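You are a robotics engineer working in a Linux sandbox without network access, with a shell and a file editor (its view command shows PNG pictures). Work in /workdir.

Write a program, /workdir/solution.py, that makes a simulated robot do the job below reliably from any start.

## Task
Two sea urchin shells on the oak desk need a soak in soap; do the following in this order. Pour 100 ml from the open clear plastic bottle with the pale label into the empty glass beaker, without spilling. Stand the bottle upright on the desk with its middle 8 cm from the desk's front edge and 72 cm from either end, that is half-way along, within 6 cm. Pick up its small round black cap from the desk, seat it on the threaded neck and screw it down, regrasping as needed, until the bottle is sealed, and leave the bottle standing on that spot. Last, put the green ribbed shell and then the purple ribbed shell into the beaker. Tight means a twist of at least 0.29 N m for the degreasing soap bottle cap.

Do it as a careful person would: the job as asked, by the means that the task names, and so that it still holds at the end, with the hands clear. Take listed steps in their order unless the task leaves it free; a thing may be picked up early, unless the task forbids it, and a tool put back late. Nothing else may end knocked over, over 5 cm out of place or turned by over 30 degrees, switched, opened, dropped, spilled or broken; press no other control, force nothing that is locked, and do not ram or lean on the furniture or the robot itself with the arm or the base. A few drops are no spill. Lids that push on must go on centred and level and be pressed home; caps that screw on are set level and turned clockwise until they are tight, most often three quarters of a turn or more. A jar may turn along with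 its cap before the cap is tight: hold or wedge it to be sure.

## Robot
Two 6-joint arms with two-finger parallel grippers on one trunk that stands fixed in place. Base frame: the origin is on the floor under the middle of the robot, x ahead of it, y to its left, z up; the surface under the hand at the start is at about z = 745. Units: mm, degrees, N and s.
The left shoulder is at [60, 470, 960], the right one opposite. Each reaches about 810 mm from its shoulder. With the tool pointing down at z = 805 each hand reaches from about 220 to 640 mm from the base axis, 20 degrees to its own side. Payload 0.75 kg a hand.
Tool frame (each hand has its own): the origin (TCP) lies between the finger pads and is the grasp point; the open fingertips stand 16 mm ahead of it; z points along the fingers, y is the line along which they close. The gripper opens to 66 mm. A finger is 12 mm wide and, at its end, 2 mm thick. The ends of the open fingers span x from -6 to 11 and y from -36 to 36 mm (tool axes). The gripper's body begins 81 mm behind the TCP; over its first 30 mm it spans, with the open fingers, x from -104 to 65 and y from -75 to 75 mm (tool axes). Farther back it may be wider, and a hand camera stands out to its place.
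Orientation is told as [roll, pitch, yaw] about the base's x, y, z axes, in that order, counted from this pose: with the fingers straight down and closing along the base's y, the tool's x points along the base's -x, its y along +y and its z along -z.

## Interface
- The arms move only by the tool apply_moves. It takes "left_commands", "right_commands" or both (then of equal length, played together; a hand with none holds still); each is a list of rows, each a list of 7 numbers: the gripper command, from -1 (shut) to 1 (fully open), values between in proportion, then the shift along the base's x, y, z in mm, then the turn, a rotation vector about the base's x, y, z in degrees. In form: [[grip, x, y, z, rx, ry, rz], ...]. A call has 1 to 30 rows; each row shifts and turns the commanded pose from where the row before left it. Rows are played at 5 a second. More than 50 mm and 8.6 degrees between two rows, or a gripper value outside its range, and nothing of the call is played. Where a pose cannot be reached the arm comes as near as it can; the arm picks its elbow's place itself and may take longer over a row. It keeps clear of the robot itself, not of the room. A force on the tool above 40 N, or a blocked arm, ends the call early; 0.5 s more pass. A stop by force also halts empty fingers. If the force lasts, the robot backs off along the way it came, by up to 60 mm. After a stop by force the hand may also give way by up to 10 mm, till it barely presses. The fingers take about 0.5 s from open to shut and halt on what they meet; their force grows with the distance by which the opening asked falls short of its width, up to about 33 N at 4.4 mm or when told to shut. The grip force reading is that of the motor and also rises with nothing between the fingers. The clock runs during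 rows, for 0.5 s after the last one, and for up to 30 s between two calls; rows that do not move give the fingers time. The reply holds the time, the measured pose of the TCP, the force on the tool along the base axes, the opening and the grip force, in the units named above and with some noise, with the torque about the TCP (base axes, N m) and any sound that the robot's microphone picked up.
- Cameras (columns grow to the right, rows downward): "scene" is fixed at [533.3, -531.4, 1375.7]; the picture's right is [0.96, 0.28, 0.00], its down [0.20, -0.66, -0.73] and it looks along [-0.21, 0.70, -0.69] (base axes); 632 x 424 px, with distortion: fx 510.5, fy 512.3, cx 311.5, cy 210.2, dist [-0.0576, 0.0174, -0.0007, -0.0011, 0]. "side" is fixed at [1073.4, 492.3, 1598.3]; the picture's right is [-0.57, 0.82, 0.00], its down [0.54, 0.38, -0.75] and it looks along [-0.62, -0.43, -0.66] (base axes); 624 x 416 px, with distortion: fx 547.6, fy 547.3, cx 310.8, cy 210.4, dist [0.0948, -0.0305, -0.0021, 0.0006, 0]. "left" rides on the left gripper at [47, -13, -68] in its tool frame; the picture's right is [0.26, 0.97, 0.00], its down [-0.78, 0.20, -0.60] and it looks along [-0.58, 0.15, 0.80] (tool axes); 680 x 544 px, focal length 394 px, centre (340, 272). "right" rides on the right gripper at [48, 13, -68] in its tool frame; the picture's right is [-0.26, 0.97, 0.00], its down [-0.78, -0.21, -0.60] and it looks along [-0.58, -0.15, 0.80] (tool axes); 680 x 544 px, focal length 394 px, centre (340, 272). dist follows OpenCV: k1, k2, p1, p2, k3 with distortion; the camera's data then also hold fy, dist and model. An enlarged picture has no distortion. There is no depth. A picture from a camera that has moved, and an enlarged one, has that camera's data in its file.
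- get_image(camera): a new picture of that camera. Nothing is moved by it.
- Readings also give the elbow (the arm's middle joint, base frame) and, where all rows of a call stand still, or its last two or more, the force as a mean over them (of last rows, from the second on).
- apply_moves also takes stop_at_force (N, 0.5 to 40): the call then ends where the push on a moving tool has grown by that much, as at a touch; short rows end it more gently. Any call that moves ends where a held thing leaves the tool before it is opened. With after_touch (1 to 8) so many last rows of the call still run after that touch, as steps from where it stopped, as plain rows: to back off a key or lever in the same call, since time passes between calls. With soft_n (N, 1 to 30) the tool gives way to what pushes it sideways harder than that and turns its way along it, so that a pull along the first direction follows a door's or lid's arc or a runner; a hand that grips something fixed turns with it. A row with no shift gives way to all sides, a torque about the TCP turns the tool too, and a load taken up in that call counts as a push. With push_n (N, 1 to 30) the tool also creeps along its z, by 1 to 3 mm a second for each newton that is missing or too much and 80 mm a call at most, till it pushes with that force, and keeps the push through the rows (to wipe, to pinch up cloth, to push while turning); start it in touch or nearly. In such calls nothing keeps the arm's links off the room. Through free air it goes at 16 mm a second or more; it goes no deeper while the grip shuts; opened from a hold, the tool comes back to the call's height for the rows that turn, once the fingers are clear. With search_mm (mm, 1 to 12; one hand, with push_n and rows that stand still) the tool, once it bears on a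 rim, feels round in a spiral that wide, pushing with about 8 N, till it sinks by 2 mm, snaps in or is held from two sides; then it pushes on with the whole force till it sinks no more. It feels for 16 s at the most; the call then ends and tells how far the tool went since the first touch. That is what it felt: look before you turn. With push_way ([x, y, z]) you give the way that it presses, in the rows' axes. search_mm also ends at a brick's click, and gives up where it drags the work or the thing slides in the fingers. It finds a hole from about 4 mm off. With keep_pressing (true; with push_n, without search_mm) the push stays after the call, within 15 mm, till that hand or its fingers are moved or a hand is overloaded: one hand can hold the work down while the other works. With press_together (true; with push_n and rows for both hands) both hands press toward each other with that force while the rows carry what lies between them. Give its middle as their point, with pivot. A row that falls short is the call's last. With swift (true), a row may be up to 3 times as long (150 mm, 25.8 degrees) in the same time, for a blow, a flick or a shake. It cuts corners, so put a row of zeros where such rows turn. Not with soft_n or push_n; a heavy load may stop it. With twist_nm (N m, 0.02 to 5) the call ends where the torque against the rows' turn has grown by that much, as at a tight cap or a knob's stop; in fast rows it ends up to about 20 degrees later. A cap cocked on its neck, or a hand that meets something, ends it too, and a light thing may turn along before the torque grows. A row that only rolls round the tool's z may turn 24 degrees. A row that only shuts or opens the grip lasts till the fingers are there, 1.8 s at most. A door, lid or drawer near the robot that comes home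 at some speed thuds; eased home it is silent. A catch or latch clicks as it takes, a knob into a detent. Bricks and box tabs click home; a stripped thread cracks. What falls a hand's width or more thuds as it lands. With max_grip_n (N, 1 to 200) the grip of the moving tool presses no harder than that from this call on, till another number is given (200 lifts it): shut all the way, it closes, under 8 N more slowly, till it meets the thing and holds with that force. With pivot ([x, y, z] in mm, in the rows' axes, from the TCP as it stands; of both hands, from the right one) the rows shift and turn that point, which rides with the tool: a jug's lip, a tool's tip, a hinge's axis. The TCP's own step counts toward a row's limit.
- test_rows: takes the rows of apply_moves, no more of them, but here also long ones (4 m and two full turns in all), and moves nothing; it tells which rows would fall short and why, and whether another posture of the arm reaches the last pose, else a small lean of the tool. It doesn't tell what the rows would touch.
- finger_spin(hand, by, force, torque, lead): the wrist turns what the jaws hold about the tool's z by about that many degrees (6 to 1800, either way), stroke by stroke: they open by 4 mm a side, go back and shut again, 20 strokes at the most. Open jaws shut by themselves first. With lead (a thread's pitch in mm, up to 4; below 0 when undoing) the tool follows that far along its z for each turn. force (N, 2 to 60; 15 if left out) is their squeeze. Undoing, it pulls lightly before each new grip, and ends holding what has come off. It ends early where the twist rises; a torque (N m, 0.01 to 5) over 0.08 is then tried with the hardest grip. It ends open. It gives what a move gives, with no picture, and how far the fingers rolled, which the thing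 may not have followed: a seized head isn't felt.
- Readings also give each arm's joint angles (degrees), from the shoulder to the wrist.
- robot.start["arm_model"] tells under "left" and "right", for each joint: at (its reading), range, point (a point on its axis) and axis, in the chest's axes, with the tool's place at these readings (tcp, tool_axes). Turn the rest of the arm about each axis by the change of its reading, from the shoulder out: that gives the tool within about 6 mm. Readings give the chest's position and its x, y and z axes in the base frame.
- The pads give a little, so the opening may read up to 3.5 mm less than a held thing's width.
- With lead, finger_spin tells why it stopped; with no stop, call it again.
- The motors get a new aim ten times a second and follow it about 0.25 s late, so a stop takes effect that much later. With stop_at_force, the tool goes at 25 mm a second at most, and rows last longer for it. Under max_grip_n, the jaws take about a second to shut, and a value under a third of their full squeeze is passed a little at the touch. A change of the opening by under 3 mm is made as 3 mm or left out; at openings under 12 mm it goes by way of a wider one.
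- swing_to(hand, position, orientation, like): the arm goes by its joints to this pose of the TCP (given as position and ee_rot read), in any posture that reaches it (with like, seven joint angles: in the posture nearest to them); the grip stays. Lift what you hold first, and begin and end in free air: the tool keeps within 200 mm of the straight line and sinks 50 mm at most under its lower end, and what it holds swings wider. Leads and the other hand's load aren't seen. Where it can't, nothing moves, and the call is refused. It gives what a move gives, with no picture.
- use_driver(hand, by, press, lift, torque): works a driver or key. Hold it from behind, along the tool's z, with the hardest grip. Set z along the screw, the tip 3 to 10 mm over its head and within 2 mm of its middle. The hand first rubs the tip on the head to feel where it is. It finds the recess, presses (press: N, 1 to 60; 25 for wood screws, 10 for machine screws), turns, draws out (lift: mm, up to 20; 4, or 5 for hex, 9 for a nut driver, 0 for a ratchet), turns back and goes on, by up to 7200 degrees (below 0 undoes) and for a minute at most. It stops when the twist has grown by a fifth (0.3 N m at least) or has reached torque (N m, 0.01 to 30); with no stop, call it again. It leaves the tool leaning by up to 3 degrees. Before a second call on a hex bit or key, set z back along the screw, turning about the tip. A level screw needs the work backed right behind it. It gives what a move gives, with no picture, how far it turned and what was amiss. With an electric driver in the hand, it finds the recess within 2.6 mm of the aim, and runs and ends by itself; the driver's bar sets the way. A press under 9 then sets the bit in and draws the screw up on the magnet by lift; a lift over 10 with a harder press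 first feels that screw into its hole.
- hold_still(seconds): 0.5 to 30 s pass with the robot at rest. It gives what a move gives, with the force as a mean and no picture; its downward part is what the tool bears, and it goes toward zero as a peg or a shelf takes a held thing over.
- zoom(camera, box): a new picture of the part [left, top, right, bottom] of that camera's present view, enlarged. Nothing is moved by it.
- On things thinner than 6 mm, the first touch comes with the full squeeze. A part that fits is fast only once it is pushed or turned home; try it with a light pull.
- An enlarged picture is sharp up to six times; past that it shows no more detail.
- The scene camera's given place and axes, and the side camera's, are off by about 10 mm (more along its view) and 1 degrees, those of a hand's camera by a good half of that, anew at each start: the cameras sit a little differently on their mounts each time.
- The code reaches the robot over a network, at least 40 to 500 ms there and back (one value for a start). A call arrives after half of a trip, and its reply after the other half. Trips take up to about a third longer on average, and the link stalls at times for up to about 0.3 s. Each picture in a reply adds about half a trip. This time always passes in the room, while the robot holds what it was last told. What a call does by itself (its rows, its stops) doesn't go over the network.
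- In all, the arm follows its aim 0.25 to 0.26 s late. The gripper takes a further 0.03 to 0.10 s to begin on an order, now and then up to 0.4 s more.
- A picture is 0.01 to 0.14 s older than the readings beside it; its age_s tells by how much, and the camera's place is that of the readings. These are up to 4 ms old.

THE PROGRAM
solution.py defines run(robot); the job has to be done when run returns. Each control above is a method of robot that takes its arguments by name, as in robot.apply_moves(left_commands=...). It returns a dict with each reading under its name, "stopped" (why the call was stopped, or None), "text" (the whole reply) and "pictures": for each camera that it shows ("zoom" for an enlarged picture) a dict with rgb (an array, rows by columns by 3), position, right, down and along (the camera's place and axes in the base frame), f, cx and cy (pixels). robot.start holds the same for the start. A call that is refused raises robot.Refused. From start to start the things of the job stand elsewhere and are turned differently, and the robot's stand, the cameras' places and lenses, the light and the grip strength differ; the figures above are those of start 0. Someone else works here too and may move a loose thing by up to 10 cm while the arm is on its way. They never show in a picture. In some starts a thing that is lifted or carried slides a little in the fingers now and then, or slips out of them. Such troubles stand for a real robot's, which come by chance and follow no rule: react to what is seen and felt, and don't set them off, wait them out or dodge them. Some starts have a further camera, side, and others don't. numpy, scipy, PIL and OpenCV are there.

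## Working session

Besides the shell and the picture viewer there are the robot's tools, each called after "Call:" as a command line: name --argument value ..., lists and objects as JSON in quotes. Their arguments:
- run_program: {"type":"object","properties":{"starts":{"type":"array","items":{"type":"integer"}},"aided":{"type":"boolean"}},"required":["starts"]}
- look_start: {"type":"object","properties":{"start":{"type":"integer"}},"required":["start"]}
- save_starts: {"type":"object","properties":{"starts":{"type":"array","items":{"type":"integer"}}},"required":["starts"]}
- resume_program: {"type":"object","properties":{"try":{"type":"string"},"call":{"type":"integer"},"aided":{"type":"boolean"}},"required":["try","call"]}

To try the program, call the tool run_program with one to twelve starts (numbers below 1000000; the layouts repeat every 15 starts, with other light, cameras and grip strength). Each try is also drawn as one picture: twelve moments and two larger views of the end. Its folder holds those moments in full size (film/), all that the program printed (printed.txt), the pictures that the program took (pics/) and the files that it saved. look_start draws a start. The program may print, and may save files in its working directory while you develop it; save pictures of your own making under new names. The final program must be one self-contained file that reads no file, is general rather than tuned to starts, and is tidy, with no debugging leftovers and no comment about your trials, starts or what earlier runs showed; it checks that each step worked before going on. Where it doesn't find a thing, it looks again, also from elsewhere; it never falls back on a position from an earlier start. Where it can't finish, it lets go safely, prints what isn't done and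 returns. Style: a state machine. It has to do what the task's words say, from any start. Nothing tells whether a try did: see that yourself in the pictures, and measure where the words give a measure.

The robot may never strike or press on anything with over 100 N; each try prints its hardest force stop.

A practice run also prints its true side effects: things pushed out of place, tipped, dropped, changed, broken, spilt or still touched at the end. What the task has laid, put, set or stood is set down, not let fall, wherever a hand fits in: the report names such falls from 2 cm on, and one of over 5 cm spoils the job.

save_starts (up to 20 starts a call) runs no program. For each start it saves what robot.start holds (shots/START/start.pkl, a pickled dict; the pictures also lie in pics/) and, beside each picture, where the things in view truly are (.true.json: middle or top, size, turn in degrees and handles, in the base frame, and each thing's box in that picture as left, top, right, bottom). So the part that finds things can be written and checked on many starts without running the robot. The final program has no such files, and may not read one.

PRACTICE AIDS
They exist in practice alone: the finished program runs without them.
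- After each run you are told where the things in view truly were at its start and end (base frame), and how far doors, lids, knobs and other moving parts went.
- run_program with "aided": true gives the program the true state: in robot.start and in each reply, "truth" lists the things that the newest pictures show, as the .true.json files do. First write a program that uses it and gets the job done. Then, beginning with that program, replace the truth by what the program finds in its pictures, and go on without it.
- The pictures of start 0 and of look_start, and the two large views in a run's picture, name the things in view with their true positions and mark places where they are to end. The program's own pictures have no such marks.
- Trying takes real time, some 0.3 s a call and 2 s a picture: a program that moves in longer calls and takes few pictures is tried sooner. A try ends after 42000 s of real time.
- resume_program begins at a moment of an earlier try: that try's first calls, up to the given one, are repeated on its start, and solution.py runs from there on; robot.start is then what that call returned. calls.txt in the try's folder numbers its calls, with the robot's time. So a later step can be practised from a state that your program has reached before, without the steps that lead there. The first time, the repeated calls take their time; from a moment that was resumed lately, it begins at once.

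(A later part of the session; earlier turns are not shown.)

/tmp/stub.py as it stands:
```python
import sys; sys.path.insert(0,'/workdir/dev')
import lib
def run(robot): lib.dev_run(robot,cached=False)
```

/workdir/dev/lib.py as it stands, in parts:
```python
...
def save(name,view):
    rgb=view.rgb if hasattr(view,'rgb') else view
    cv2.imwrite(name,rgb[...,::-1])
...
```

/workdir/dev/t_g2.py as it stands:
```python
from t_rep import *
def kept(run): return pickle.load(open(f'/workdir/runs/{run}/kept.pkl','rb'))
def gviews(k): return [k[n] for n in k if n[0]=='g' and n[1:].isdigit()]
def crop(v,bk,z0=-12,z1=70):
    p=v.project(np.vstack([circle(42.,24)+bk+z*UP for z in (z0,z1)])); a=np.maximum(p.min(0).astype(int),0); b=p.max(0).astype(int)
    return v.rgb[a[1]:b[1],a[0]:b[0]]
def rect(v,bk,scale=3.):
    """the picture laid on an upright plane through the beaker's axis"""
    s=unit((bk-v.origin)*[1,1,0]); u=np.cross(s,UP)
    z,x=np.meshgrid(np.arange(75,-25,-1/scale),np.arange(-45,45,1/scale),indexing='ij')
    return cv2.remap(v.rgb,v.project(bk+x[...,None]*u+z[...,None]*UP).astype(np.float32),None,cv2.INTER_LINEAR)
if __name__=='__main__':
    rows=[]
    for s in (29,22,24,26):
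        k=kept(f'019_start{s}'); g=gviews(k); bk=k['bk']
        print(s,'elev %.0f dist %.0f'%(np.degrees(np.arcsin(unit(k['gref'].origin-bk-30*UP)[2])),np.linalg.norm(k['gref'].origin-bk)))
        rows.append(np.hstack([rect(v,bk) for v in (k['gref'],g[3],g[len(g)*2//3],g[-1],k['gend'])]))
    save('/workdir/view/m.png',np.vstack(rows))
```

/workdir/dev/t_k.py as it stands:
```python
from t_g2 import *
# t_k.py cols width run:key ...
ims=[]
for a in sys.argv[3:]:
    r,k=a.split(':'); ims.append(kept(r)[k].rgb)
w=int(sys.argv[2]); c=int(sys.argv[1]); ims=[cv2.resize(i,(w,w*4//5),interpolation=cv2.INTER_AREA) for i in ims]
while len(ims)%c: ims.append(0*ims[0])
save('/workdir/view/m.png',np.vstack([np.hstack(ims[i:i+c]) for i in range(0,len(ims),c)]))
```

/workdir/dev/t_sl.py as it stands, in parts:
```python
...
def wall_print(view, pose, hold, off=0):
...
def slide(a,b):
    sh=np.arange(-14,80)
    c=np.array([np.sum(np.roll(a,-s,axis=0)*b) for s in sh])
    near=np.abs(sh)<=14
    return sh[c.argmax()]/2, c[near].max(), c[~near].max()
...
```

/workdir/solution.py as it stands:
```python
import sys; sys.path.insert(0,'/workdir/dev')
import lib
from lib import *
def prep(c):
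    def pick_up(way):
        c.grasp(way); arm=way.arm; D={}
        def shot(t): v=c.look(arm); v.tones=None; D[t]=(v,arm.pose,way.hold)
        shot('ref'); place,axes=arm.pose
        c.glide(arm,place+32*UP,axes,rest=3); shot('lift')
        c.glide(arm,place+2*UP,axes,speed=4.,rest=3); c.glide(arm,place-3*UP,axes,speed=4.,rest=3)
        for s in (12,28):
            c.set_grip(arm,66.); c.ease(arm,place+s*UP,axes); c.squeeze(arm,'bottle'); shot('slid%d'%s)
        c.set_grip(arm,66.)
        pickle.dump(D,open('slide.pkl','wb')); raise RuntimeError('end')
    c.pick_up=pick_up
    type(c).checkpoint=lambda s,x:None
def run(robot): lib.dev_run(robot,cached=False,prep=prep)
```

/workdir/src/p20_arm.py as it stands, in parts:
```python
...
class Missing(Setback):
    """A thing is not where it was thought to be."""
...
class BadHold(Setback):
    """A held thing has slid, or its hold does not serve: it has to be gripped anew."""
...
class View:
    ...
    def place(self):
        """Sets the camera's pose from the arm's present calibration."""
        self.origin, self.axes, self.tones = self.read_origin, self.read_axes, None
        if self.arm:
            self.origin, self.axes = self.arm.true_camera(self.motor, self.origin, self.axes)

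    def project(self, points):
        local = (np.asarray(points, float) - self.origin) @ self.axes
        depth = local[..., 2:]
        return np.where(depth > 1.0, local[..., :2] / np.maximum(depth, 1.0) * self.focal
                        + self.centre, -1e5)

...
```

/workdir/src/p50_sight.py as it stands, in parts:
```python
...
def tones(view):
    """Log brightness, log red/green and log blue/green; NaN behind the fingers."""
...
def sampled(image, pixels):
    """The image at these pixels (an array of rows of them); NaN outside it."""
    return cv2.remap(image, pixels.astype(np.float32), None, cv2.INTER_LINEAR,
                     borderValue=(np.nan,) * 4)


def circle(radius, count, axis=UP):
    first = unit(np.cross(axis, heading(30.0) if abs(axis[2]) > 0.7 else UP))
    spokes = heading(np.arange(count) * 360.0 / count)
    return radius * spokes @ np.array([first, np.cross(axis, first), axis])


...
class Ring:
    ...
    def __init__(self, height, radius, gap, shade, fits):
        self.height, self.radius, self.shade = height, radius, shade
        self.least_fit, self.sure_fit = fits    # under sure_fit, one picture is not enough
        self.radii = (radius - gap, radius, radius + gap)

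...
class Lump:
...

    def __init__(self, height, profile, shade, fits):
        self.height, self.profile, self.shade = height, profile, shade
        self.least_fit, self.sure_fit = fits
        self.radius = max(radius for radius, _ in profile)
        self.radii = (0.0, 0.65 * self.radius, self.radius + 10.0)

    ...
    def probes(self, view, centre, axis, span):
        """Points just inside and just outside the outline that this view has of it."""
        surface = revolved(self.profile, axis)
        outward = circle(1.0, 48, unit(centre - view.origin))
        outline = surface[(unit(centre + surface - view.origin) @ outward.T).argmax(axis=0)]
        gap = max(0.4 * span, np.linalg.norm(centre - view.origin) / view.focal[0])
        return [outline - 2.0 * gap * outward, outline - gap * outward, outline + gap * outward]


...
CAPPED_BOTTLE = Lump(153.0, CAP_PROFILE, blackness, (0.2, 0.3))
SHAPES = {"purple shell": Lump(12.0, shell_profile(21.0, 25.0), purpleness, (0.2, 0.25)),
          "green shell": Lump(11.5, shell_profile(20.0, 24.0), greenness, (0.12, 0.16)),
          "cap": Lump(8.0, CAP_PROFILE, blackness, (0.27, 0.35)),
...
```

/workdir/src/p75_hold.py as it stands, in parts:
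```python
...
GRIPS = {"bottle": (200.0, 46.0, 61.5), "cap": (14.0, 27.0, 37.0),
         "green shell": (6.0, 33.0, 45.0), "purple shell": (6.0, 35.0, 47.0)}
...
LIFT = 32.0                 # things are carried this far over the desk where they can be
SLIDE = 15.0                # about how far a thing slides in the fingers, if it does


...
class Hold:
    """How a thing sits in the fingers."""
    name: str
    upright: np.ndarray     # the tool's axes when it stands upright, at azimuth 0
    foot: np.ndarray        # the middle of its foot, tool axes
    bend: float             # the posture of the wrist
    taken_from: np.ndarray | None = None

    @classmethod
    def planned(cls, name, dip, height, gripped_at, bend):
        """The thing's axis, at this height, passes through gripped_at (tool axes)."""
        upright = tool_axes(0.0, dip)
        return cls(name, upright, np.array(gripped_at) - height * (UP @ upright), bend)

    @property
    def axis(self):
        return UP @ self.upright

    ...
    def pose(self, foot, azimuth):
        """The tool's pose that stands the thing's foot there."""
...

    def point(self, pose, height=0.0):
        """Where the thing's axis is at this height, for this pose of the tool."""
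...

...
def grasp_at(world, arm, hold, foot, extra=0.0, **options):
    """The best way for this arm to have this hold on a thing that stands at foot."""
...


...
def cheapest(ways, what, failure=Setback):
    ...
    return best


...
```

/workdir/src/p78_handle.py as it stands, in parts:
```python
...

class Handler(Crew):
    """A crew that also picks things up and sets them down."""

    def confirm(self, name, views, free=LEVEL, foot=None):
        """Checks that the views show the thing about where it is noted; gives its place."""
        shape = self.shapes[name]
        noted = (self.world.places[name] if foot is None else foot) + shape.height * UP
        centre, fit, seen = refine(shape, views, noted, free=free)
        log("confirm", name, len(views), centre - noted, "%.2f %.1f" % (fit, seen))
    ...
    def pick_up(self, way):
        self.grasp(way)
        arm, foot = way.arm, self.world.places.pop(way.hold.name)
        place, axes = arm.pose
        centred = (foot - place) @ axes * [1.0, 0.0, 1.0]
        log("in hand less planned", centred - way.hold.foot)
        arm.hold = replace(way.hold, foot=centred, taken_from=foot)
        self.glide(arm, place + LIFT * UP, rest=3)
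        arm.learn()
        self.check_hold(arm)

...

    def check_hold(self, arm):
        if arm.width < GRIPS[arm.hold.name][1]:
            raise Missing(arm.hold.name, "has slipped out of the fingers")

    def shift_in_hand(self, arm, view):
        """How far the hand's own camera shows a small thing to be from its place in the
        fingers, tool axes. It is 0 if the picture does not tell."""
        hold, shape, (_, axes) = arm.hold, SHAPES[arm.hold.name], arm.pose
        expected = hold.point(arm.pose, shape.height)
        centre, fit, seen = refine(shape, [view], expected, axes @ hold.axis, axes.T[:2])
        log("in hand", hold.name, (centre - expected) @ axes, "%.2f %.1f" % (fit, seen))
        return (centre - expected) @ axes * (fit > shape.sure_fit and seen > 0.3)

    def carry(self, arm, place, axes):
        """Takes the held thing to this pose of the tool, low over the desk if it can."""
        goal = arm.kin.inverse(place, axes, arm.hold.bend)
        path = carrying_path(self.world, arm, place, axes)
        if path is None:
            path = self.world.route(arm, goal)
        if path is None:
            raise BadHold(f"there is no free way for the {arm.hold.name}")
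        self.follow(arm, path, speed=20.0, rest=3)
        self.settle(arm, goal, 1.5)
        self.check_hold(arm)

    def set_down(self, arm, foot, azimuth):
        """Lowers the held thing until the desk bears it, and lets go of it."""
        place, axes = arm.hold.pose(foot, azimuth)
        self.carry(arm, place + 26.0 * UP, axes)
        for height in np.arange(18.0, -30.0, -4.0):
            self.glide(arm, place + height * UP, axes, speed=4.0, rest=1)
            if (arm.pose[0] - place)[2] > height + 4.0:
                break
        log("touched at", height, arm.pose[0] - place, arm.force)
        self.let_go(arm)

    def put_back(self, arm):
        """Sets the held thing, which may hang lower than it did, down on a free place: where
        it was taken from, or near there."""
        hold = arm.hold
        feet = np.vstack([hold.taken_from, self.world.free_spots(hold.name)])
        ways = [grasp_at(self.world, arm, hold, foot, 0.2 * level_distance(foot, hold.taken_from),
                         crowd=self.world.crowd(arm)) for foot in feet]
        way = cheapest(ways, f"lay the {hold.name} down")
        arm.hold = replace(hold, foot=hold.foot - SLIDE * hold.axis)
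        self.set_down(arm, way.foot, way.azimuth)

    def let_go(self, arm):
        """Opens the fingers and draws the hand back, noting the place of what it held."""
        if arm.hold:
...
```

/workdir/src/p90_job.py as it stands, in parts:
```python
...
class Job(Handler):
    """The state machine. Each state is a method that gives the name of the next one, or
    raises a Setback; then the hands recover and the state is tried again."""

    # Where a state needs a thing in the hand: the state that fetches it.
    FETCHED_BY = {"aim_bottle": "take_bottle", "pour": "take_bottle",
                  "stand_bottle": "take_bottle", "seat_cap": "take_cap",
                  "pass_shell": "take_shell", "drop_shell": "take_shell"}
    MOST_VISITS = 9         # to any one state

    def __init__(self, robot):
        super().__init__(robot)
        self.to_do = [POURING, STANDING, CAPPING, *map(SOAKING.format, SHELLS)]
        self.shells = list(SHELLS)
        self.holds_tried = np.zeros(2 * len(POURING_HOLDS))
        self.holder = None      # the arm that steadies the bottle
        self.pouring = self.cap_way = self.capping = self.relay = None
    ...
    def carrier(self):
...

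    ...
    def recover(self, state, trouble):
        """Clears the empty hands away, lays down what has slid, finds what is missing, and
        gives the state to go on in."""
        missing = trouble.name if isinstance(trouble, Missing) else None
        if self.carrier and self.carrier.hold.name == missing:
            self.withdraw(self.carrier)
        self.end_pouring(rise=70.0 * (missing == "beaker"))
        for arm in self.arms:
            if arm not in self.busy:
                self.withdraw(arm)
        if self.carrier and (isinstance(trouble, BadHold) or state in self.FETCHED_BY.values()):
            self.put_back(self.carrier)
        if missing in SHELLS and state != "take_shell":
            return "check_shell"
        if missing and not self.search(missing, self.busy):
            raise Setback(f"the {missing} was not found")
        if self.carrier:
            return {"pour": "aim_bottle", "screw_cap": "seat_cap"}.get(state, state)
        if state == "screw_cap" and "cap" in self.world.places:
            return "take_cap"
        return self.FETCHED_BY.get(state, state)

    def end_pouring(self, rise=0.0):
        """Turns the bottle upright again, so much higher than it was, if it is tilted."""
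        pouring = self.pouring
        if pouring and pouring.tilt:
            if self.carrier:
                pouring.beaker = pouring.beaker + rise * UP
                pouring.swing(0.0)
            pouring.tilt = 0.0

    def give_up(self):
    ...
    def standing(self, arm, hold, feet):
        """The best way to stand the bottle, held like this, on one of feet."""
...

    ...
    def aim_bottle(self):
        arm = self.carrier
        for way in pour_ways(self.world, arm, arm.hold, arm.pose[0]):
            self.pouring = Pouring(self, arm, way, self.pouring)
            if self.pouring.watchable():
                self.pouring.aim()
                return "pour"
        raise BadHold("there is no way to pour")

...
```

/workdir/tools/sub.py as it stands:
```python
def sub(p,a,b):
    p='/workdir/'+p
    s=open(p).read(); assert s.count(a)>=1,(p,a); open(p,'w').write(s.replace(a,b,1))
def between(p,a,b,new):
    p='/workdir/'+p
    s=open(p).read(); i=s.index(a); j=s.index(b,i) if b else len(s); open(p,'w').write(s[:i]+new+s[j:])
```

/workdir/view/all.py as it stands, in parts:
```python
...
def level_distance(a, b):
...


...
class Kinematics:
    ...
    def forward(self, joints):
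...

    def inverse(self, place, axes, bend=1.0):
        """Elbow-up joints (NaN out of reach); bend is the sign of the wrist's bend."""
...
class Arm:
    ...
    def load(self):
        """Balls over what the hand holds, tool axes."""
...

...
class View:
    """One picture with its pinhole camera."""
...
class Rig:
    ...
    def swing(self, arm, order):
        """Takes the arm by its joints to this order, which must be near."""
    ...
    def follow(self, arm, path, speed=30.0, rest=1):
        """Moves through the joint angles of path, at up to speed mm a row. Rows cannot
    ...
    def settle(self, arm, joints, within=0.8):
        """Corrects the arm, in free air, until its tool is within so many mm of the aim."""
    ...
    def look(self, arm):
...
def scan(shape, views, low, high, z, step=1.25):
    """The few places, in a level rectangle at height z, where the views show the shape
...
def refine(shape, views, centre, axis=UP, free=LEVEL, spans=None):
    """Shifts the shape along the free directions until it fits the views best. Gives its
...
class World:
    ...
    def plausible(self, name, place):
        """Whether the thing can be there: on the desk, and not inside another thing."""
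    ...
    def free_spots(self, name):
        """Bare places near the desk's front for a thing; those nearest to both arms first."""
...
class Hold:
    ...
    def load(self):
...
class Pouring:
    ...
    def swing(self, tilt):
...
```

```bash
cd /workdir && cp /tmp/stub.py solution.py; grep -h squeeze runs/02[6789]_*/out.txt | tr '\n' ' '; cd dev && cat > t_sl2.py <<'E'
from t_sl import *
ims=[]
for f in sorted(glob.glob('/workdir/runs/02[6789]_*/slide.pkl')):
    D=pickle.load(open(f,'rb')); P={t:wall_print(*D[t]) for t in D}
    print(f[14:25],*[t+' %.1f %.2f %.2f |'%slide(P['ref'],P[t]) for t in list(D)[1:]])
    ims+=[cv2.resize(D[t][0].rgb,(300,240)) for t in D]
save('/workdir/view/m.png',np.vstack([np.hstack(ims[i:i+4]) for i in range(0,len(ims),4)]))
E
echo; python t_sl2.py; G=6 python t_sl2.py; G=6 SC="(0.4,0.08,0.08)" python t_sl2.py;  G=6 SC="(0.4,0.08,0.08)" python t_sl.py
```

```text
squeeze bottle 54.1 28.8 squeeze bottle 54.2 28.8 squeeze bottle 54.6 28.7 squeeze bottle 54.4 28.7 squeeze bottle 54.4 28.2 squeeze bottle 54.8 28.3 squeeze bottle 53.7 32.5 squeeze bottle 53.7 32.1 squeeze bottle 53.7 32.4 squeeze bottle 54.2 32.8 squeeze bottle 54.2 32.4 squeeze bottle 54.3 32.5 
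026_start59 lift 0.5 0.90 0.07 | slid12 12.0 0.10 0.41 | slid28 26.0 0.02 0.32 |
027_start60 lift 0.5 0.64 0.24 | slid12 12.0 0.01 0.47 | slid28 27.5 0.14 0.47 |
028_start62 lift 3.0 0.49 0.19 | slid12 1.0 0.55 0.28 | slid28 37.5 0.12 0.31 |
029_start66 lift 0.5 0.86 0.11 | slid12 13.0 0.10 0.63 | slid28 29.0 0.07 0.19 |
026_start59 lift 0.5 0.92 0.14 | slid12 12.0 0.14 0.51 | slid28 26.0 0.07 0.40 |
027_start60 lift 0.5 0.76 0.26 | slid12 12.0 0.03 0.68 | slid28 27.5 0.07 0.63 |
028_start62 lift 3.0 0.42 0.22 | slid12 1.0 0.46 0.33 | slid28 26.5 0.11 0.41 |
029_start66 lift 0.5 0.90 0.10 | slid12 13.0 0.05 0.74 | slid28 29.0 0.05 0.25 |
026_start59 lift 0.5 0.92 0.14 | slid12 11.5 0.17 0.50 | slid28 26.0 0.08 0.37 |
027_start60 lift 0.0 0.84 0.23 | slid12 12.0 0.04 0.75 | slid28 27.5 0.07 0.71 |
028_start62 lift 0.5 0.39 0.25 | slid12 1.0 0.43 0.36 | slid28 26.5 0.12 0.49 |
029_start66 lift 0.5 0.93 0.07 | slid12 13.0 0.02 0.79 | slid28 29.0 0.13 0.34 |
33 0 0.39 0.22 | 36 0 0.56 0.12 | 39 0 0.64 0.12 | 42 0 0.57 0.18 | 44 -1 0.62 0.05 | 45 0 0.64 0.41 | 46 -0 0.59 0.06 | 47 -0 0.74 0.40 | 48 -1 0.40 0.23 | 49 0 0.69 0.05 | 50 -0 0.64 0.10 | 51 -0 0.67 0.07 | 52 0 0.41 0.06 | 53 0 0.73 0.14 | 54 0 0.70 0.14 | 55 -1 0.36 0.12 | 56 0 0.83 0.23 | 57 -6 0.55 0.12 | 58 0 0.71 0.07 | 59 -1 0.49 0.10 | 60 -0 0.81 0.29 | 61 -0 0.66 0.03 | 62 -0 0.52 0.35 | 63 23 0.04 0.38 | 64 0 0.69 0.06 | 65 -0 0.81 0.04 | 66 0 0.87 0.10 | 67 -0 0.52 0.21 | 68 0 0.42 0.11 | 
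poured 29 0.13 0.44 | -0 0.92 0.17 | 29 0.23 0.33 | 28 0.07 0.72 | 32 0.23 0.59 | 33 0.09 0.71 | -3 0.37 0.28 | 0 0.91 0.10 | 0 0.49 0.23 | 0 0.97 0.08 | 31 0.31 0.54 | 0 0.89 0.11 | -2 0.64 0.18 | 1 0.59 0.25 | -0 0.84 0.27 | 0 0.86 0.12 | 21 0.09 0.46 | 35 0.05 0.53 | 37 0.23 0.35 | 32 0.21 0.39 | 0 0.97 0.06 | 0 0.92 0.07 | 32 0.06 0.76 | 0 0.94 0.10 | 33 0.12 0.62 | 0 0.95 0.06
232 90 26.5 0.18 0.27 | 232 160 27.0 0.06 0.23 | 295 160 26.5 0.12 0.37 | 295 166 29.5 0.08 0.45 | 232 236 29.0 0.10 0.13 | 295 299 0.0 0.43 0.11 | 232 295 0.5 0.29 0.14 | 
```

View /workdir/view/m.png

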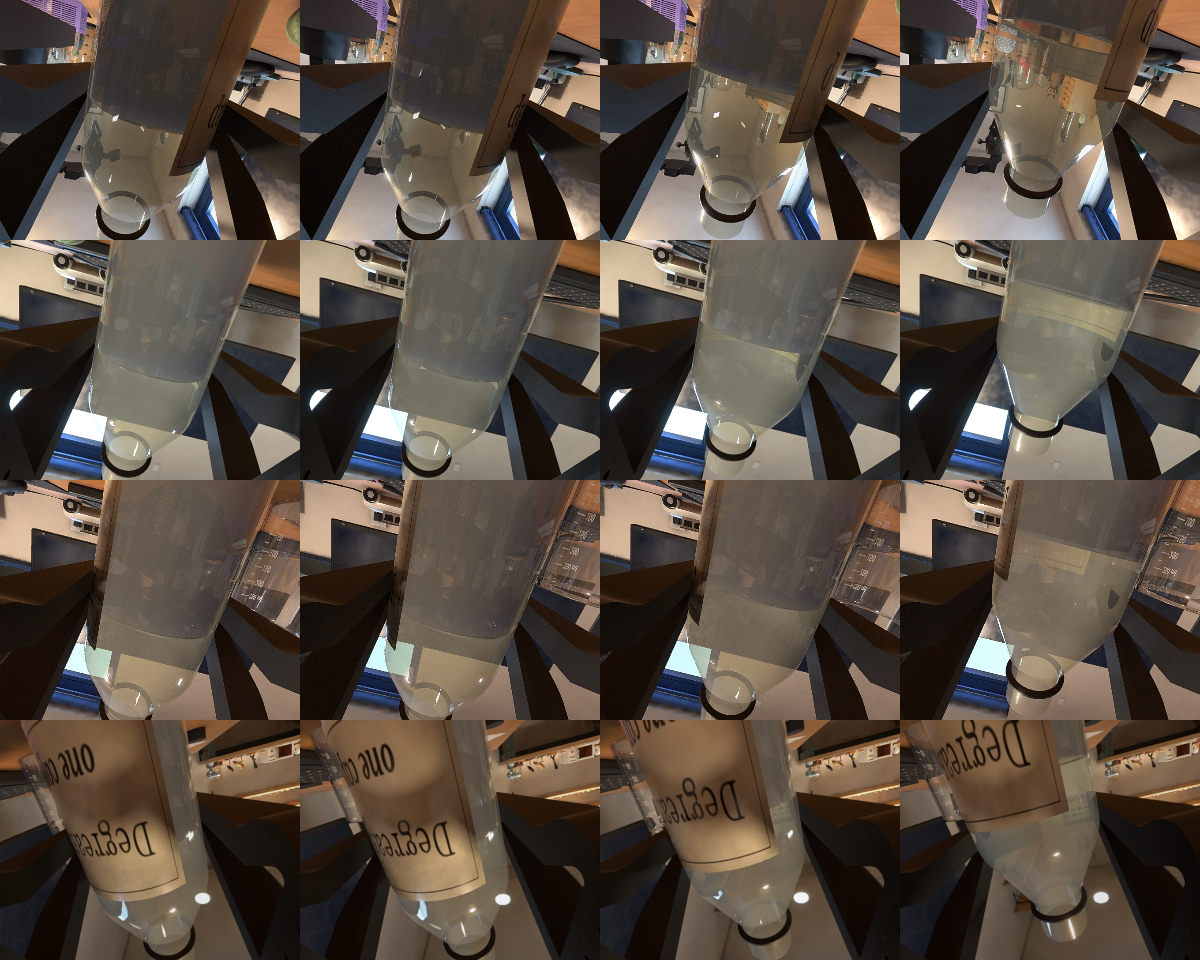

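```bash
cd /workdir && cat dev/t_rep.py | head -40; grep -n "def straight" -A14 src/p10_geom.py; grep -h "touched at" runs/02[34]_*/out.txt | awk '{print $3}' | sort | uniq -c; sed -n 1,200p dev/mc.py | cut -c1-200 | head -70
```

```text
from lib import *
import lib
def load(run,t=None,state=None,nth=0):
    out=[]
    for p in sorted(glob.glob(f'/workdir/runs/{run}/cp_*.pkl'),key=lambda p:float(p.split('cp_')[1][:-4])):
        c,st,n=pickle.load(open(p,'rb'))
        if (t is None or abs(c.reply['t']-t)<1.5) and (state is None or st==state): out.append(c)
    return out[nth]
class Stop(Exception): pass
if __name__=='__main__':
    c=load('019_start30',321.6)
    def send(self,arm,orders,rest=0,**o):
        print(arm.name,'from',arm.joints); print(np.c_[orders,arm.kin.forward(orders)[0]][:12].round(0)); raise Stop
    Job.send=send
    try: c.steady_bottle()
    except Stop: pass
    for run,t in (('019_start30',338.7),('019_start30',366),('019_start20',617),('019_start23',599),('019_start25',643)):
        c=load(run,t)
        for a in c.arms: print(run,t,a.name,'order',a.order.round(0),'motor',a.motor.round(0))
    print(c.arms[0].kin.limits.T)
140:    def straight(self, poses, bend):
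141-        """Closely spaced joints on the straight lines through these (place, axes)."""
142-        parts = []
143-        for (start, start_axes), (end, end_axes) in zip(poses, poses[1:]):
144-            turn = to_rotvec(end_axes @ start_axes.T)
145-            count = int(max(np.linalg.norm(end - start), 2.0 * np.linalg.norm(turn)) / 6.0) + 2
146-            share = np.linspace(0.0, 1.0, count)[1:, None]
147-            parts.append(self.inverse(start + share * (end - start),
148-                                      from_rotvec(share * turn) @ start_axes, bend))
149-        return np.vstack(parts)
150-
151-    def weight_torques(self, joints):
152-        """Rough torque (N m) that the arm's own weight puts on each joint."""
153-        _, axes, elbow, wrist = self.chain(joints)
154-        hinge = heading(joints[0] + 90.0)
      1 -18.0
      4 -2.0
     23 -6.0
      2 10.0
      1 6.0
"""planner Monte Carlo with a kinematic fake robot"""
from lib import *
import lib,time,traceback,io
FAULT=float(os.environ.get('FAULT',0))
class FakeRobot:
    class Refused(Exception): pass
    def __init__(s,start): s.start=start; s.count=0
class V:
    def __init__(s,arm):
        p,a=arm.pose; s.origin=p+a@arm.camera; s.axes=a; s.arm=arm; s.rgb=None
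class Fake(Job):
    def __init__(s,seed,move=0.5,quiet=True):
        s.lay=seed%15; r=s.rng=np.random.default_rng(seed)
        super().__init__(FakeRobot(pickle.load(open(f'/workdir/shots/{s.lay}/start.pkl','rb'))))
        for a in s.arms:
            a.zero=r.normal(0,1,6)*ERROR_SPREAD[:6]*.9; a.mount=r.normal(0,1,6)*ERROR_SPREAD[6:]*.8
            a.motor=a.home-a.zero; a.order=a.motor.copy()
        sh=np.r_[r.normal(0,5,2),0.]; w=s.world; w.top=745+r.normal(0,2)
        s.true={n:np.r_[true_xy(s.lay,n),w.top]+sh for n in NAMES[1:]}
        w.places={n:p.copy() for n,p in s.true.items()}
        w.desk=Desk(np.r_[true_xy(s.lay,'goal'),w.top]+sh+np.r_[r.normal(0,4,2),0],heading(LAY[s.lay][0]+90.))
        s.mover=r.choice(NAMES[1:]) if r.random()<move else None; s.moved=None
        s.slide=r.choice(['bottle','cap']) if r.random()<.3*move else None
        s.reply={'t':0,'stopped':None,'left_gripper_force':0,'right_gripper_force':0}; s.events=[]; s.state=None; s.worst=(99,None); s.twist=0; s.swings=0; s.faults=0
    def checkpoint(s,state): s.state=state; s.events.append(state)
    def keep(s,*a): pass
    def ring(s,*a): pass
    def tr(s,*a): return ''
    def pause(s,t): pass
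    def call(s,*a,**k): pass
    def look(s,arm): return V(arm)
    def zoom(s,v,p): return v
    def send(s,arm,orders,rest=0,**o):
        orders=arm.playable(orders)
        if np.isnan(orders).any(): raise RuntimeError('nan order')
        if np.abs(np.r_[arm.order[4],orders[:,4]]).min()<5 and len(orders)>1 and np.ptp(orders,axis=0).max()>3: s.events.append('LIMP')
        lo,hi=arm.kin.limits.T
        if (orders<lo-1).any() or (orders>hi+1).any(): s.events.append('LIMIT%s'%np.flatnonzero(((orders<lo-1)|(orders>hi+1)).any(0)))
        if s.rng.random()<FAULT and s.faults<3:
            s.faults+=1; s.move(arm,orders[:s.rng.integers(1,len(orders)+1)]); s.events.append('F:'+s.state)
            if arm.hold and s.rng.random()<.4 and not (s.pouring and s.pouring.tilt):
                s.events.append('F:slip'); raise Missing(arm.hold.name,'has slipped out of the fingers')
            raise Setback('injected')
        s.move(arm,orders)
    def move(s,arm,orders):
        q=orders+arm.zero; w=s.world
        ign=[n for n in w.places if n=='bottle' and (s.holder is not None or 'bottle' in s.state) or n in s.state.replace('shell','green shell purple shell') or n=='beaker' and s.state in('drop_shell'
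        c,r,tips=w.balls(arm,q); g=w.gaps(c,r,ign,w.crowd(arm) if s.state not in('seat_cap','screw_cap','free_bottle') or not arm.hold else None).min()
        if g<s.worst[0]: s.worst=(round(float(g),1),s.state)
        arm.order=orders[-1]; arm.motor=orders[-1].copy(); s.reply['t']+=.2*len(orders)+.6
        if s.state=='screw_cap' and arm.width<40: s.twist+=len(orders); a=arm.pose[1][:,2]; arm.moment=a*a[2]*(.6 if s.twist>56 else 0)
        if arm.hold and s.state in('stand_bottle','pass_shell','aim_bottle','seat_cap','pour'):
            under=w.top-(arm.hold.point(arm.pose)[2])
            if under>0: arm.motor=arm.solve(arm.pose[0]+under*UP,arm.pose[1])-arm.zero
    def feel_down(s,arm): pass
    def anchor(s,arm): pass
    def swing(s,arm,order): s.swings+=1; s.move(arm,np.linspace(arm.order,order,5))
    def set_grip(s,arm,opening,force=0): arm.width=opening
    def squeeze(s,arm,name,force=None): arm.width={'bottle':54,'cap':32.5}.get(name,40.)
    def let_go(s,arm):
        if arm.hold: s.true[arm.hold.name]=np.r_[arm.hold.point(arm.pose)[:2],s.world.top]
        super().let_go(arm)
    def spot(s,name,views,z,area=None,free=None):
        if name not in s.world.places:
            if s.slide=='bottle': s.slide=None; s.events.append('slide'); return None if len(views)>9 else s.carrier.hold.point(s.carrier.pose)+[15,0,0]
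            return s.carrier.hold.point(s.carrier.pose)
        return s.true[name].copy()
    def confirm(s,name,views,free=None,foot=None):
        if name==s.mover:
            s.mover=None; w=s.world
```

```bash
cd /workdir && cat > /tmp/e1.py <<'E'
from sub import *
sub('src/p75_hold.py','''SLIDE = 15.0                # about how far a thing slides in the fingers, if it does
''','''SLIDE = 30.0                # allowed for when a thing has slid in the fingers
''')
sub('src/p75_hold.py','''    taken_from: np.ndarray | None = None
''','''    taken_from: np.ndarray | None = None
    stripes: np.ndarray | None = None       # how the bottle's wall looked at the last check
    trusted: bool = True                    # no longer, once the thing is being put back
''')
sub('src/p78_handle.py','''class Handler(Crew):''','''def wall_stripes(view, pose, hold):
    """The level edges (the soap's surface, the label and its print) that the hand's own view
    shows on the held bottle's near wall, in rows half a millimetre apart."""
    spokes = circle(29.5, 120, hold.axis)
    spokes = np.roll(spokes, 15 - np.argmax(spokes @ view.arm.camera), axis=0)[:30]
    points = hold.foot + np.arange(30.0, 98.0, 0.5)[:, None, None] * hold.axis + spokes
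    wall = sampled(tones(view), view.project(pose[0] + points @ pose[1].T))
    edges = np.nan_to_num(np.tanh((wall[3:] - wall[:-3]) / (0.4, 0.08, 0.08)))
    edges = ndimage.gaussian_filter(edges, (1.5, 6.0, 0.0))
    edges -= ndimage.gaussian_filter1d(edges, 10.0, axis=0)
    edges *= np.abs(edges)
    return edges / (np.linalg.norm(edges) + 1e-9)


def have_shifted(before, after):
    """Whether two sets of stripes match clearly better when shifted by over 7 mm."""
    shifts = np.arange(-14, 80)
    match = np.array([np.sum(np.roll(before, -shift, axis=0) * after) for shift in shifts])
    log("stripes", shifts[match.argmax()] / 2, "%.2f %.2f" % (match[shifts <= 14].max(), match[shifts > 14].max()))
    return match[shifts > 14].max() > match[shifts <= 14].max() + 0.08


class Handler(Crew):''')
sub('src/p78_handle.py','''taken_from=foot)
''','''taken_from=foot)
        self.check_hold(arm)
''')
between('src/p78_handle.py','    def check_hold(self, arm):','    def shift_in_hand','''    def check_hold(self, arm):
        """Checks that the thing is still in the fingers, and sits there as it did."""
        hold = arm.hold
        if arm.width < 10.0:
            raise Missing(hold.name, "has slipped out of the fingers")
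        if not hold.trusted:
            return
        slid = arm.width < GRIPS[hold.name][1]
        if hold.name == "bottle" and not slid:
            before, hold.stripes = hold.stripes, wall_stripes(self.look(arm), arm.pose, hold)
            slid = before is not None and have_shifted(before, hold.stripes)
        if slid:
            raise BadHold(f"the {hold.name} has slid in the fingers")

''')
sub('src/p78_handle.py','''        """Takes the held thing to this pose of the tool, low over the desk if it can."""''','''        """Takes the held thing to this pose of the tool, low over the desk if it can. The
        bottle goes in short legs, so that it is not dragged far if it slides down."""''')
sub('src/p78_handle.py','''        self.follow(arm, path, speed=20.0, rest=3)
        self.settle(arm, goal, 1.5)
        self.check_hold(arm)
''','''        legs = len(path) // 13 + 1 if arm.hold.name == "bottle" else 1
        for leg in np.array_split(path, legs):
            self.follow(arm, leg, speed=20.0, rest=3)
            self.check_hold(arm)
        self.settle(arm, goal, 1.5)
''')
sub('src/p78_handle.py','np.arange(18.0, -30.0, -4.0)','np.arange(18.0, -2.0 * SLIDE - 15.0, -4.0)')
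between('src/p78_handle.py','    def put_back(self, arm):','    def let_go','''    def put_back(self, arm):
        """Sets the held thing, which may hang lower than it did, down on a near free place."""
        hold, here = arm.hold, arm.hold.point(arm.pose)
        feet = np.vstack([hold.taken_from, self.world.free_spots(hold.name)])
        ways = [grasp_at(self.world, arm, hold, foot, 0.2 * level_distance(foot, here),
                         crowd=self.world.crowd(arm)) for foot in feet]
        way = cheapest(ways, f"lay the {hold.name} down")
        if hold.trusted:
            slide = SLIDE if arm.width > GRIPS[hold.name][1] else 2.0 * SLIDE
            arm.hold = replace(hold, foot=hold.foot - slide * hold.axis, trusted=False)
        self.set_down(arm, way.foot, way.azimuth)

''')
sub('src/p90_job.py','''                pouring.swing(0.0)
''','''                pouring.swing(0.0)
                self.carrier.hold.stripes = None        # the soap stands lower now
''')
sub('src/p90_job.py','''        arm = self.carrier
        way = cheapest([self.standing(''','''        arm = self.carrier
        self.check_hold(arm)
        way = cheapest([self.standing(''')
sub('src/p90_job.py','''if self.carrier and (isinstance(trouble, BadHold) or state in self.FETCHED_BY.values()):''','''if self.carrier and (isinstance(trouble, BadHold) or not self.carrier.hold.trusted
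                             or state in self.FETCHED_BY.values()):''')
sub('src/p90_job.py','MOST_VISITS = 9 ','MOST_VISITS = 12')
sub('src/p50_sight.py','''    def __init__(self, height, profile, shade, fits):
        self.height, self.profile, self.shade = height, profile, shade
''','''    def __init__(self, height, profile, shade, fits, play=0.0):
        """If it may lie tilted, play tells how far that can move its outline."""
        self.height, self.profile, self.shade, self.play = height, profile, shade, play
''')
sub('src/p50_sight.py','''        gap = max(0.4 * span, np.linalg.norm(centre - view.origin) / view.focal[0])
''','''        gap = max(0.4 * span, np.linalg.norm(centre - view.origin) / view.focal[0])
        gap = np.maximum(gap, self.play * np.tile([0.0, 0.5, 1.0], 16)[:, None])
''')
sub('src/p50_sight.py','purpleness, (0.2, 0.25))','purpleness, (0.2, 0.25), 4.5)')
sub('src/p50_sight.py','greenness, (0.12, 0.16))','greenness, (0.12, 0.16), 4.5)')
E
PYTHONPATH=tools python /tmp/e1.py; cat runs/024_start68/pics/703_left.json | tr -d ' \n' | cut -c1-600; echo; grep -n "def true_camera" -A14 src/p20_arm.py; ls dev/*.py | tr '\n' ' '; ls runs/006_start*/cal.pkl | wc -l
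```

```text
{"position":[447.8,154.1,891.7],"right":[0.5074,0.8588,-0.0707],"down":[0.6442,-0.3236,0.6931],"along":[0.5724,-0.3972,-0.7174],"f":394.5,"cx":340.0,"cy":272.0,"age_s":0.026}

133:    def true_camera(self, motor, origin, axes, errors=None):
134-        """Where the hand's camera truly is, given its place as read (also for stacks)."""
135-        zero, mount = (self.zero, self.mount) if errors is None else (errors[:6], errors[6:])
136-        read_place, read_axes = self.kin.forward(motor)
137-        place, tool = self.kin.forward(motor + zero)
138-        offset = np.einsum("...ji,...j->...i", read_axes, origin - read_place) + mount[:3]
139-        return (place + np.einsum("...ij,...j->...i", tool, offset),
140-                tool @ from_rotvec(mount[3:]) @ flipped(read_axes) @ axes)
141-
142-
143-class View:
144-    """One picture with its pinhole camera."""
145-
146-    def __init__(self, picture, arm=None):
147-        self.rgb = np.ascontiguousarray(picture["rgb"])
dev/cal_all.py dev/errs.py dev/fit.py dev/kin.py dev/lib.py dev/mc.py dev/mkcache.py dev/pics.py dev/sfm.py dev/t_a.py dev/t_bk.py dev/t_cal.py dev/t_crop.py dev/t_desk.py dev/t_edge.py dev/t_f.py dev/t_find.py dev/t_g2.py dev/t_g3.py dev/t_g4.py dev/t_g5.py dev/t_g6.py dev/t_g7.py dev/t_gauge.py dev/t_grip.py dev/t_head.py dev/t_k.py dev/t_kin.py dev/t_map.py dev/t_mc1.py dev/t_mc2.py dev/t_mc3.py dev/t_mouth.py dev/t_neck.py dev/t_neck2.py dev/t_neck3.py dev/t_neck4.py dev/t_neck5.py dev/t_neck6.py dev/t_neck7.py dev/t_neck8.py dev/t_obj.py dev/t_obs.py dev/t_own.py dev/t_plan.py dev/t_plan2.py dev/t_plate.py dev/t_prof.py dev/t_pv.py dev/t_pv2.py dev/t_reach.py dev/t_rep.py dev/t_rep2.py dev/t_rep3.py dev/t_rich.py dev/t_rim.py dev/t_show.py dev/t_sl.py dev/t_sl2.py dev/t_stat.py dev/t_unroll.py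 dev/t_w.py dev/t_z.py 12
```

```bash
cd /workdir/dev && cat > t_views.py <<'E'
from t_rep import *
import json
def views_of(run,nums=None):
    c=load(run,nth=1); out={}
    for arm in c.arms:
        a0=load(run,nth=0).arms[c.arms.index(arm)]
        j=json.load(open(f'/workdir/runs/{run}/pics/000_{arm.name}.json')); p0,A0=arm.kin.forward(a0.motor)
        R=A0.T@np.column_stack([j['right'],j['down'],j['along']]); o=A0.T@(j['position']-p0)
        for f in sorted(glob.glob(f'/workdir/runs/{run}/pics/*_{arm.name}.json')):
            n=int(os.path.basename(f).split('_')[0])
            if nums is not None and n not in nums: continue
            j=json.load(open(f)); j['rgb']=cv2.imread(f[:-4]+'png')[...,::-1]
            A=Rotation.from_matrix(np.column_stack([j['right'],j['down'],j['along']])@R.T).as_matrix(); p=j['position']-A@o
            for b in (1.,-1.):
                q=arm.kin.inverse(p,A,b)
                if not np.isnan(q).any(): break
            else: continue
            arm.motor,arm.width=q,66.; out[n]=View(j,arm)
    return c,dict(sorted(out.items()))
if __name__=='__main__':
    c,V=views_of('024_start68',(582,586,591,617,652,660,698,701,703,721))
    for n,v in V.items():
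        name='green shell' if n<650 else 'purple shell'; s=lib.SHAPES[name]
        r=scan(s,[v],*WORK_AREA,757.)[0]; o=[]
        for play in (0,3,4.5,6):
            s.play=play; ce,fit,seen=refine(s,[v],r[0]); o.append('%s %.2f'%(ce[:2].round(1),fit))
        print(n,'%.2f'%r[1],*o)
E
python t_views.py; cat > t_fp.py <<'E'
from t_views import *
res={}
for st in map(int,sys.argv[1:]):
    run=os.path.basename(glob.glob(f'/workdir/runs/02[34]_start{st}')[0]); c,V=views_of(run,range(0,200))
    for n,v in V.items():
        for name in SHELLS:
            s=lib.SHAPES[name]
            for r,sc in scan(s,[v],*WORK_AREA,c.world.top+12):
                if not c.world.plausible(name,r): continue
                o=[]
                for play in (0,4.5):
                    s.play=play; ce,fit,seen=refine(s,[v],r); o+=[fit,level_distance(ce,c.world.places[name])]
                if seen>0.7: res.setdefault((name,o[1]<25),[]).append(o+[sc,st,n])
        v.tones=None
for k,r in res.items():
    r=np.array(r); print(k,len(r),'old',np.percentile(r[:,0],[0,5,50,95,99,100]),'new',np.percentile(r[:,2],[0,5,50,95,99,100]),'err',np.median(r[:,[1,3]],axis=0))
    if not k[1]: print(r[np.argsort(-r[:,2])[:6]])
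E
OMP_NUM_THREADS=1 timeout 550 python t_fp.py 57 58 60 61 63 66 68 46 49 51
```

```text
582 0.74 [439.3 406. ] 0.16 [439.9 406.5] 0.27 [440.  406.8] 0.31 [441.6 407.7] 0.33
586 0.78 [444.6 409.3] 0.15 [444.2 408.7] 0.36 [444.  408.7] 0.37 [443.6 408.8] 0.37
591 0.77 [446.2 408.1] 0.12 [445.2 408.7] 0.35 [443.7 409.1] 0.36 [443.5 409.2] 0.36
617 0.77 [446.2 408. ] 0.11 [445.5 408.6] 0.34 [445.3 409.5] 0.36 [443.8 409. ] 0.36
652 1.00 [466.   44.3] 0.32 [466.   44.3] 0.52 [466.   44.3] 0.52 [466.   44.3] 0.52
660 1.01 [466.7  43.2] 0.24 [466.2  44.7] 0.48 [466.7  43.2] 0.50 [466.6  43.1] 0.50
698 1.00 [497.9 109.6] 0.20 [497.7 109.7] 0.38 [498.4 110.7] 0.43 [498.6 110.7] 0.46
701 1.00 [502.7 117.8] 0.27 [502.4 117.8] 0.38 [500.1 112.2] 0.40 [502.  114.3] 0.44
703 0.98 [501.8 108.2] 0.18 [501.6 109. ] 0.40 [501.6 109. ] 0.46 [501.6 108.6] 0.48
721 0.98 [501.7 108.4] 0.20 [501.4 108.9] 0.41 [501.4 109.3] 0.45 [501.4 108.7] 0.48
('green shell', np.True_) 114 old [0.18 0.22 0.28 0.34 0.36 0.37] new [0.21 0.32 0.39 0.45 0.46 0.47] err [0.71 0.73]
('purple shell', np.True_) 140 old [0.08 0.36 0.58 0.64 0.67 0.68] new [0.12 0.39 0.62 0.68 0.69 0.69] err [0.5  0.55]
('green shell', np.False_) 287 old [0.01 0.01 0.03 0.07 0.09 0.12] new [0.01 0.02 0.05 0.11 0.13 0.19] err [314.34 308.83]
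[[  0.12 390.92   0.19 386.55   0.29  57.   187.  ]
 [  0.11 370.41   0.17 369.8    0.28  57.   187.  ]
 [  0.09 386.72   0.14 386.4    0.21  57.   195.  ]
 [  0.09 208.44   0.13 208.36   0.12  46.     6.  ]
 [  0.06 348.06   0.13 347.9    0.17  57.   198.  ]
 [  0.09 212.54   0.12 212.83   0.13  46.    16.  ]]
('purple shell', np.False_) 152 old [0.   0.01 0.05 0.1  0.52 0.55] new [0.   0.02 0.07 0.14 0.59 0.6 ] err [274.69 274.04]
[[  0.5   56.82   0.6   56.82   1.01  57.   195.  ]
 [  0.55  30.1    0.6   30.06   1.    57.   105.  ]
 [  0.54  30.66   0.59  30.82   1.    57.   118.  ]
 [  0.45  57.65   0.58  57.57   0.98  57.   187.  ]
 [  0.41  57.54   0.55  57.62   0.98  57.   191.  ]
 [  0.24  72.26   0.26  72.2    0.77  57.   198.  ]]
```

```bash
cd /workdir && sed -i 's/greenness, (0.12, 0.16), 4.5)/greenness, (0.17, 0.23), 4.5)/' src/p50_sight.py; for s in 58 59 60 61 62 63 64 65 66 67; do echo "== $s" $(grep -h "first gush\|^tip\|end read\|watcher sees \[" runs/024_start$s/out.txt | sed 's/0, 0, 0, //g'); done; cd dev; python t_k.py 4 400 $(for s in 58 59 60 61 62 63 64 65 66 67 68; do echo 024_start$s:gend; done)
```

```text
== 58 watcher sees [-3.4 0.55 0. ] first gush 91.0 [41, 59, 63, 63] tip 91.0 7.5 93.4 3 [96, 100, 97, 97] end read 98.98800000000008
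== 59 watcher sees [-3.4 3.6 0. ] first gush 90.0 [0, 0, 75, 85, 85] tip 90.0 7.5 88.0 1 [97, 96] end read 56.952000000000055
== 60 watcher sees [-0.2 -0.2 0. ] first gush 92.0 [0, 53, 69, 66, 66] tip 92.0 7.5 90.0 1 [81, 78, 78] tip 93.2 7.5 91.2 1 [93, 89, 89] tip 94.3 7.5 92.3 1 [103, 100, 100] end read 101.0220000000001
== 61 watcher sees [-0.4 5.7 0. ] first gush 91.0 [34, 52, 55, 55] tip 91.0 7.5 94.2 3 [87, 96, 94, 94] tip 94.7 7.5 92.7 1 [106, 103, 104] end read 103.7340000000001
== 62 watcher sees [-0.55 0.5 0. ] first gush 91.0 [44, 60, 60] tip 91.0 7.5 93.6 3 [92, 102, 101] end read 103.0560000000001
== 63 watcher sees [-0.7 1.75 0. ] first gush 88.0 [0, 0, 56, 0, 0, 62, 72, 75, 72, 72] tip 88.0 7.5 86.0 1 [88, 89] tip 89.6 7.5 87.6 1 [66, 67] watcher sees [0.75 1.4 0. ] first gush 76.0 [98, 98] end read 98.31000000000009
== 64 watcher sees [0.9 0. 0. ] first gush 91.0 [47, 63, 60, 60] tip 91.0 7.5 93.6 3 [91, 98, 97] end read 97.63200000000009
== 65 watcher sees [3. 7.4 0. ] first gush 90.0 [0, 0, 41, 53, 52] tip 90.0 7.5 93.4 3 [87, 94, 94] tip 93.9 7.5 91.9 1 [108, 105, 105] end read 105.76800000000009
== 66 watcher sees [-2.2 3.6 0. ] first gush 89.0 [0, 37, 47, 46] tip 89.0 7.5 93.0 3 [74, 86, 85] tip 92.7 7.5 90.7 1 [85] tip 92.7 8.2 90.7 1 [85] tip 92.7 8.9 90.7 1 [97, 94, 95] tip 93.6 8.9 91.6 1 [108, 106, 106] end read 106.4460000000001
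== 67 watcher sees [-1.95 -0.65 0. ] first gush 91.0 [39, 53, 53] tip 91.0 7.5 94.3 3 [81, 91, 89, 89] tip 94.4 7.5 92.4 1 [98, 96, 96] end read 96.2760000000001
```

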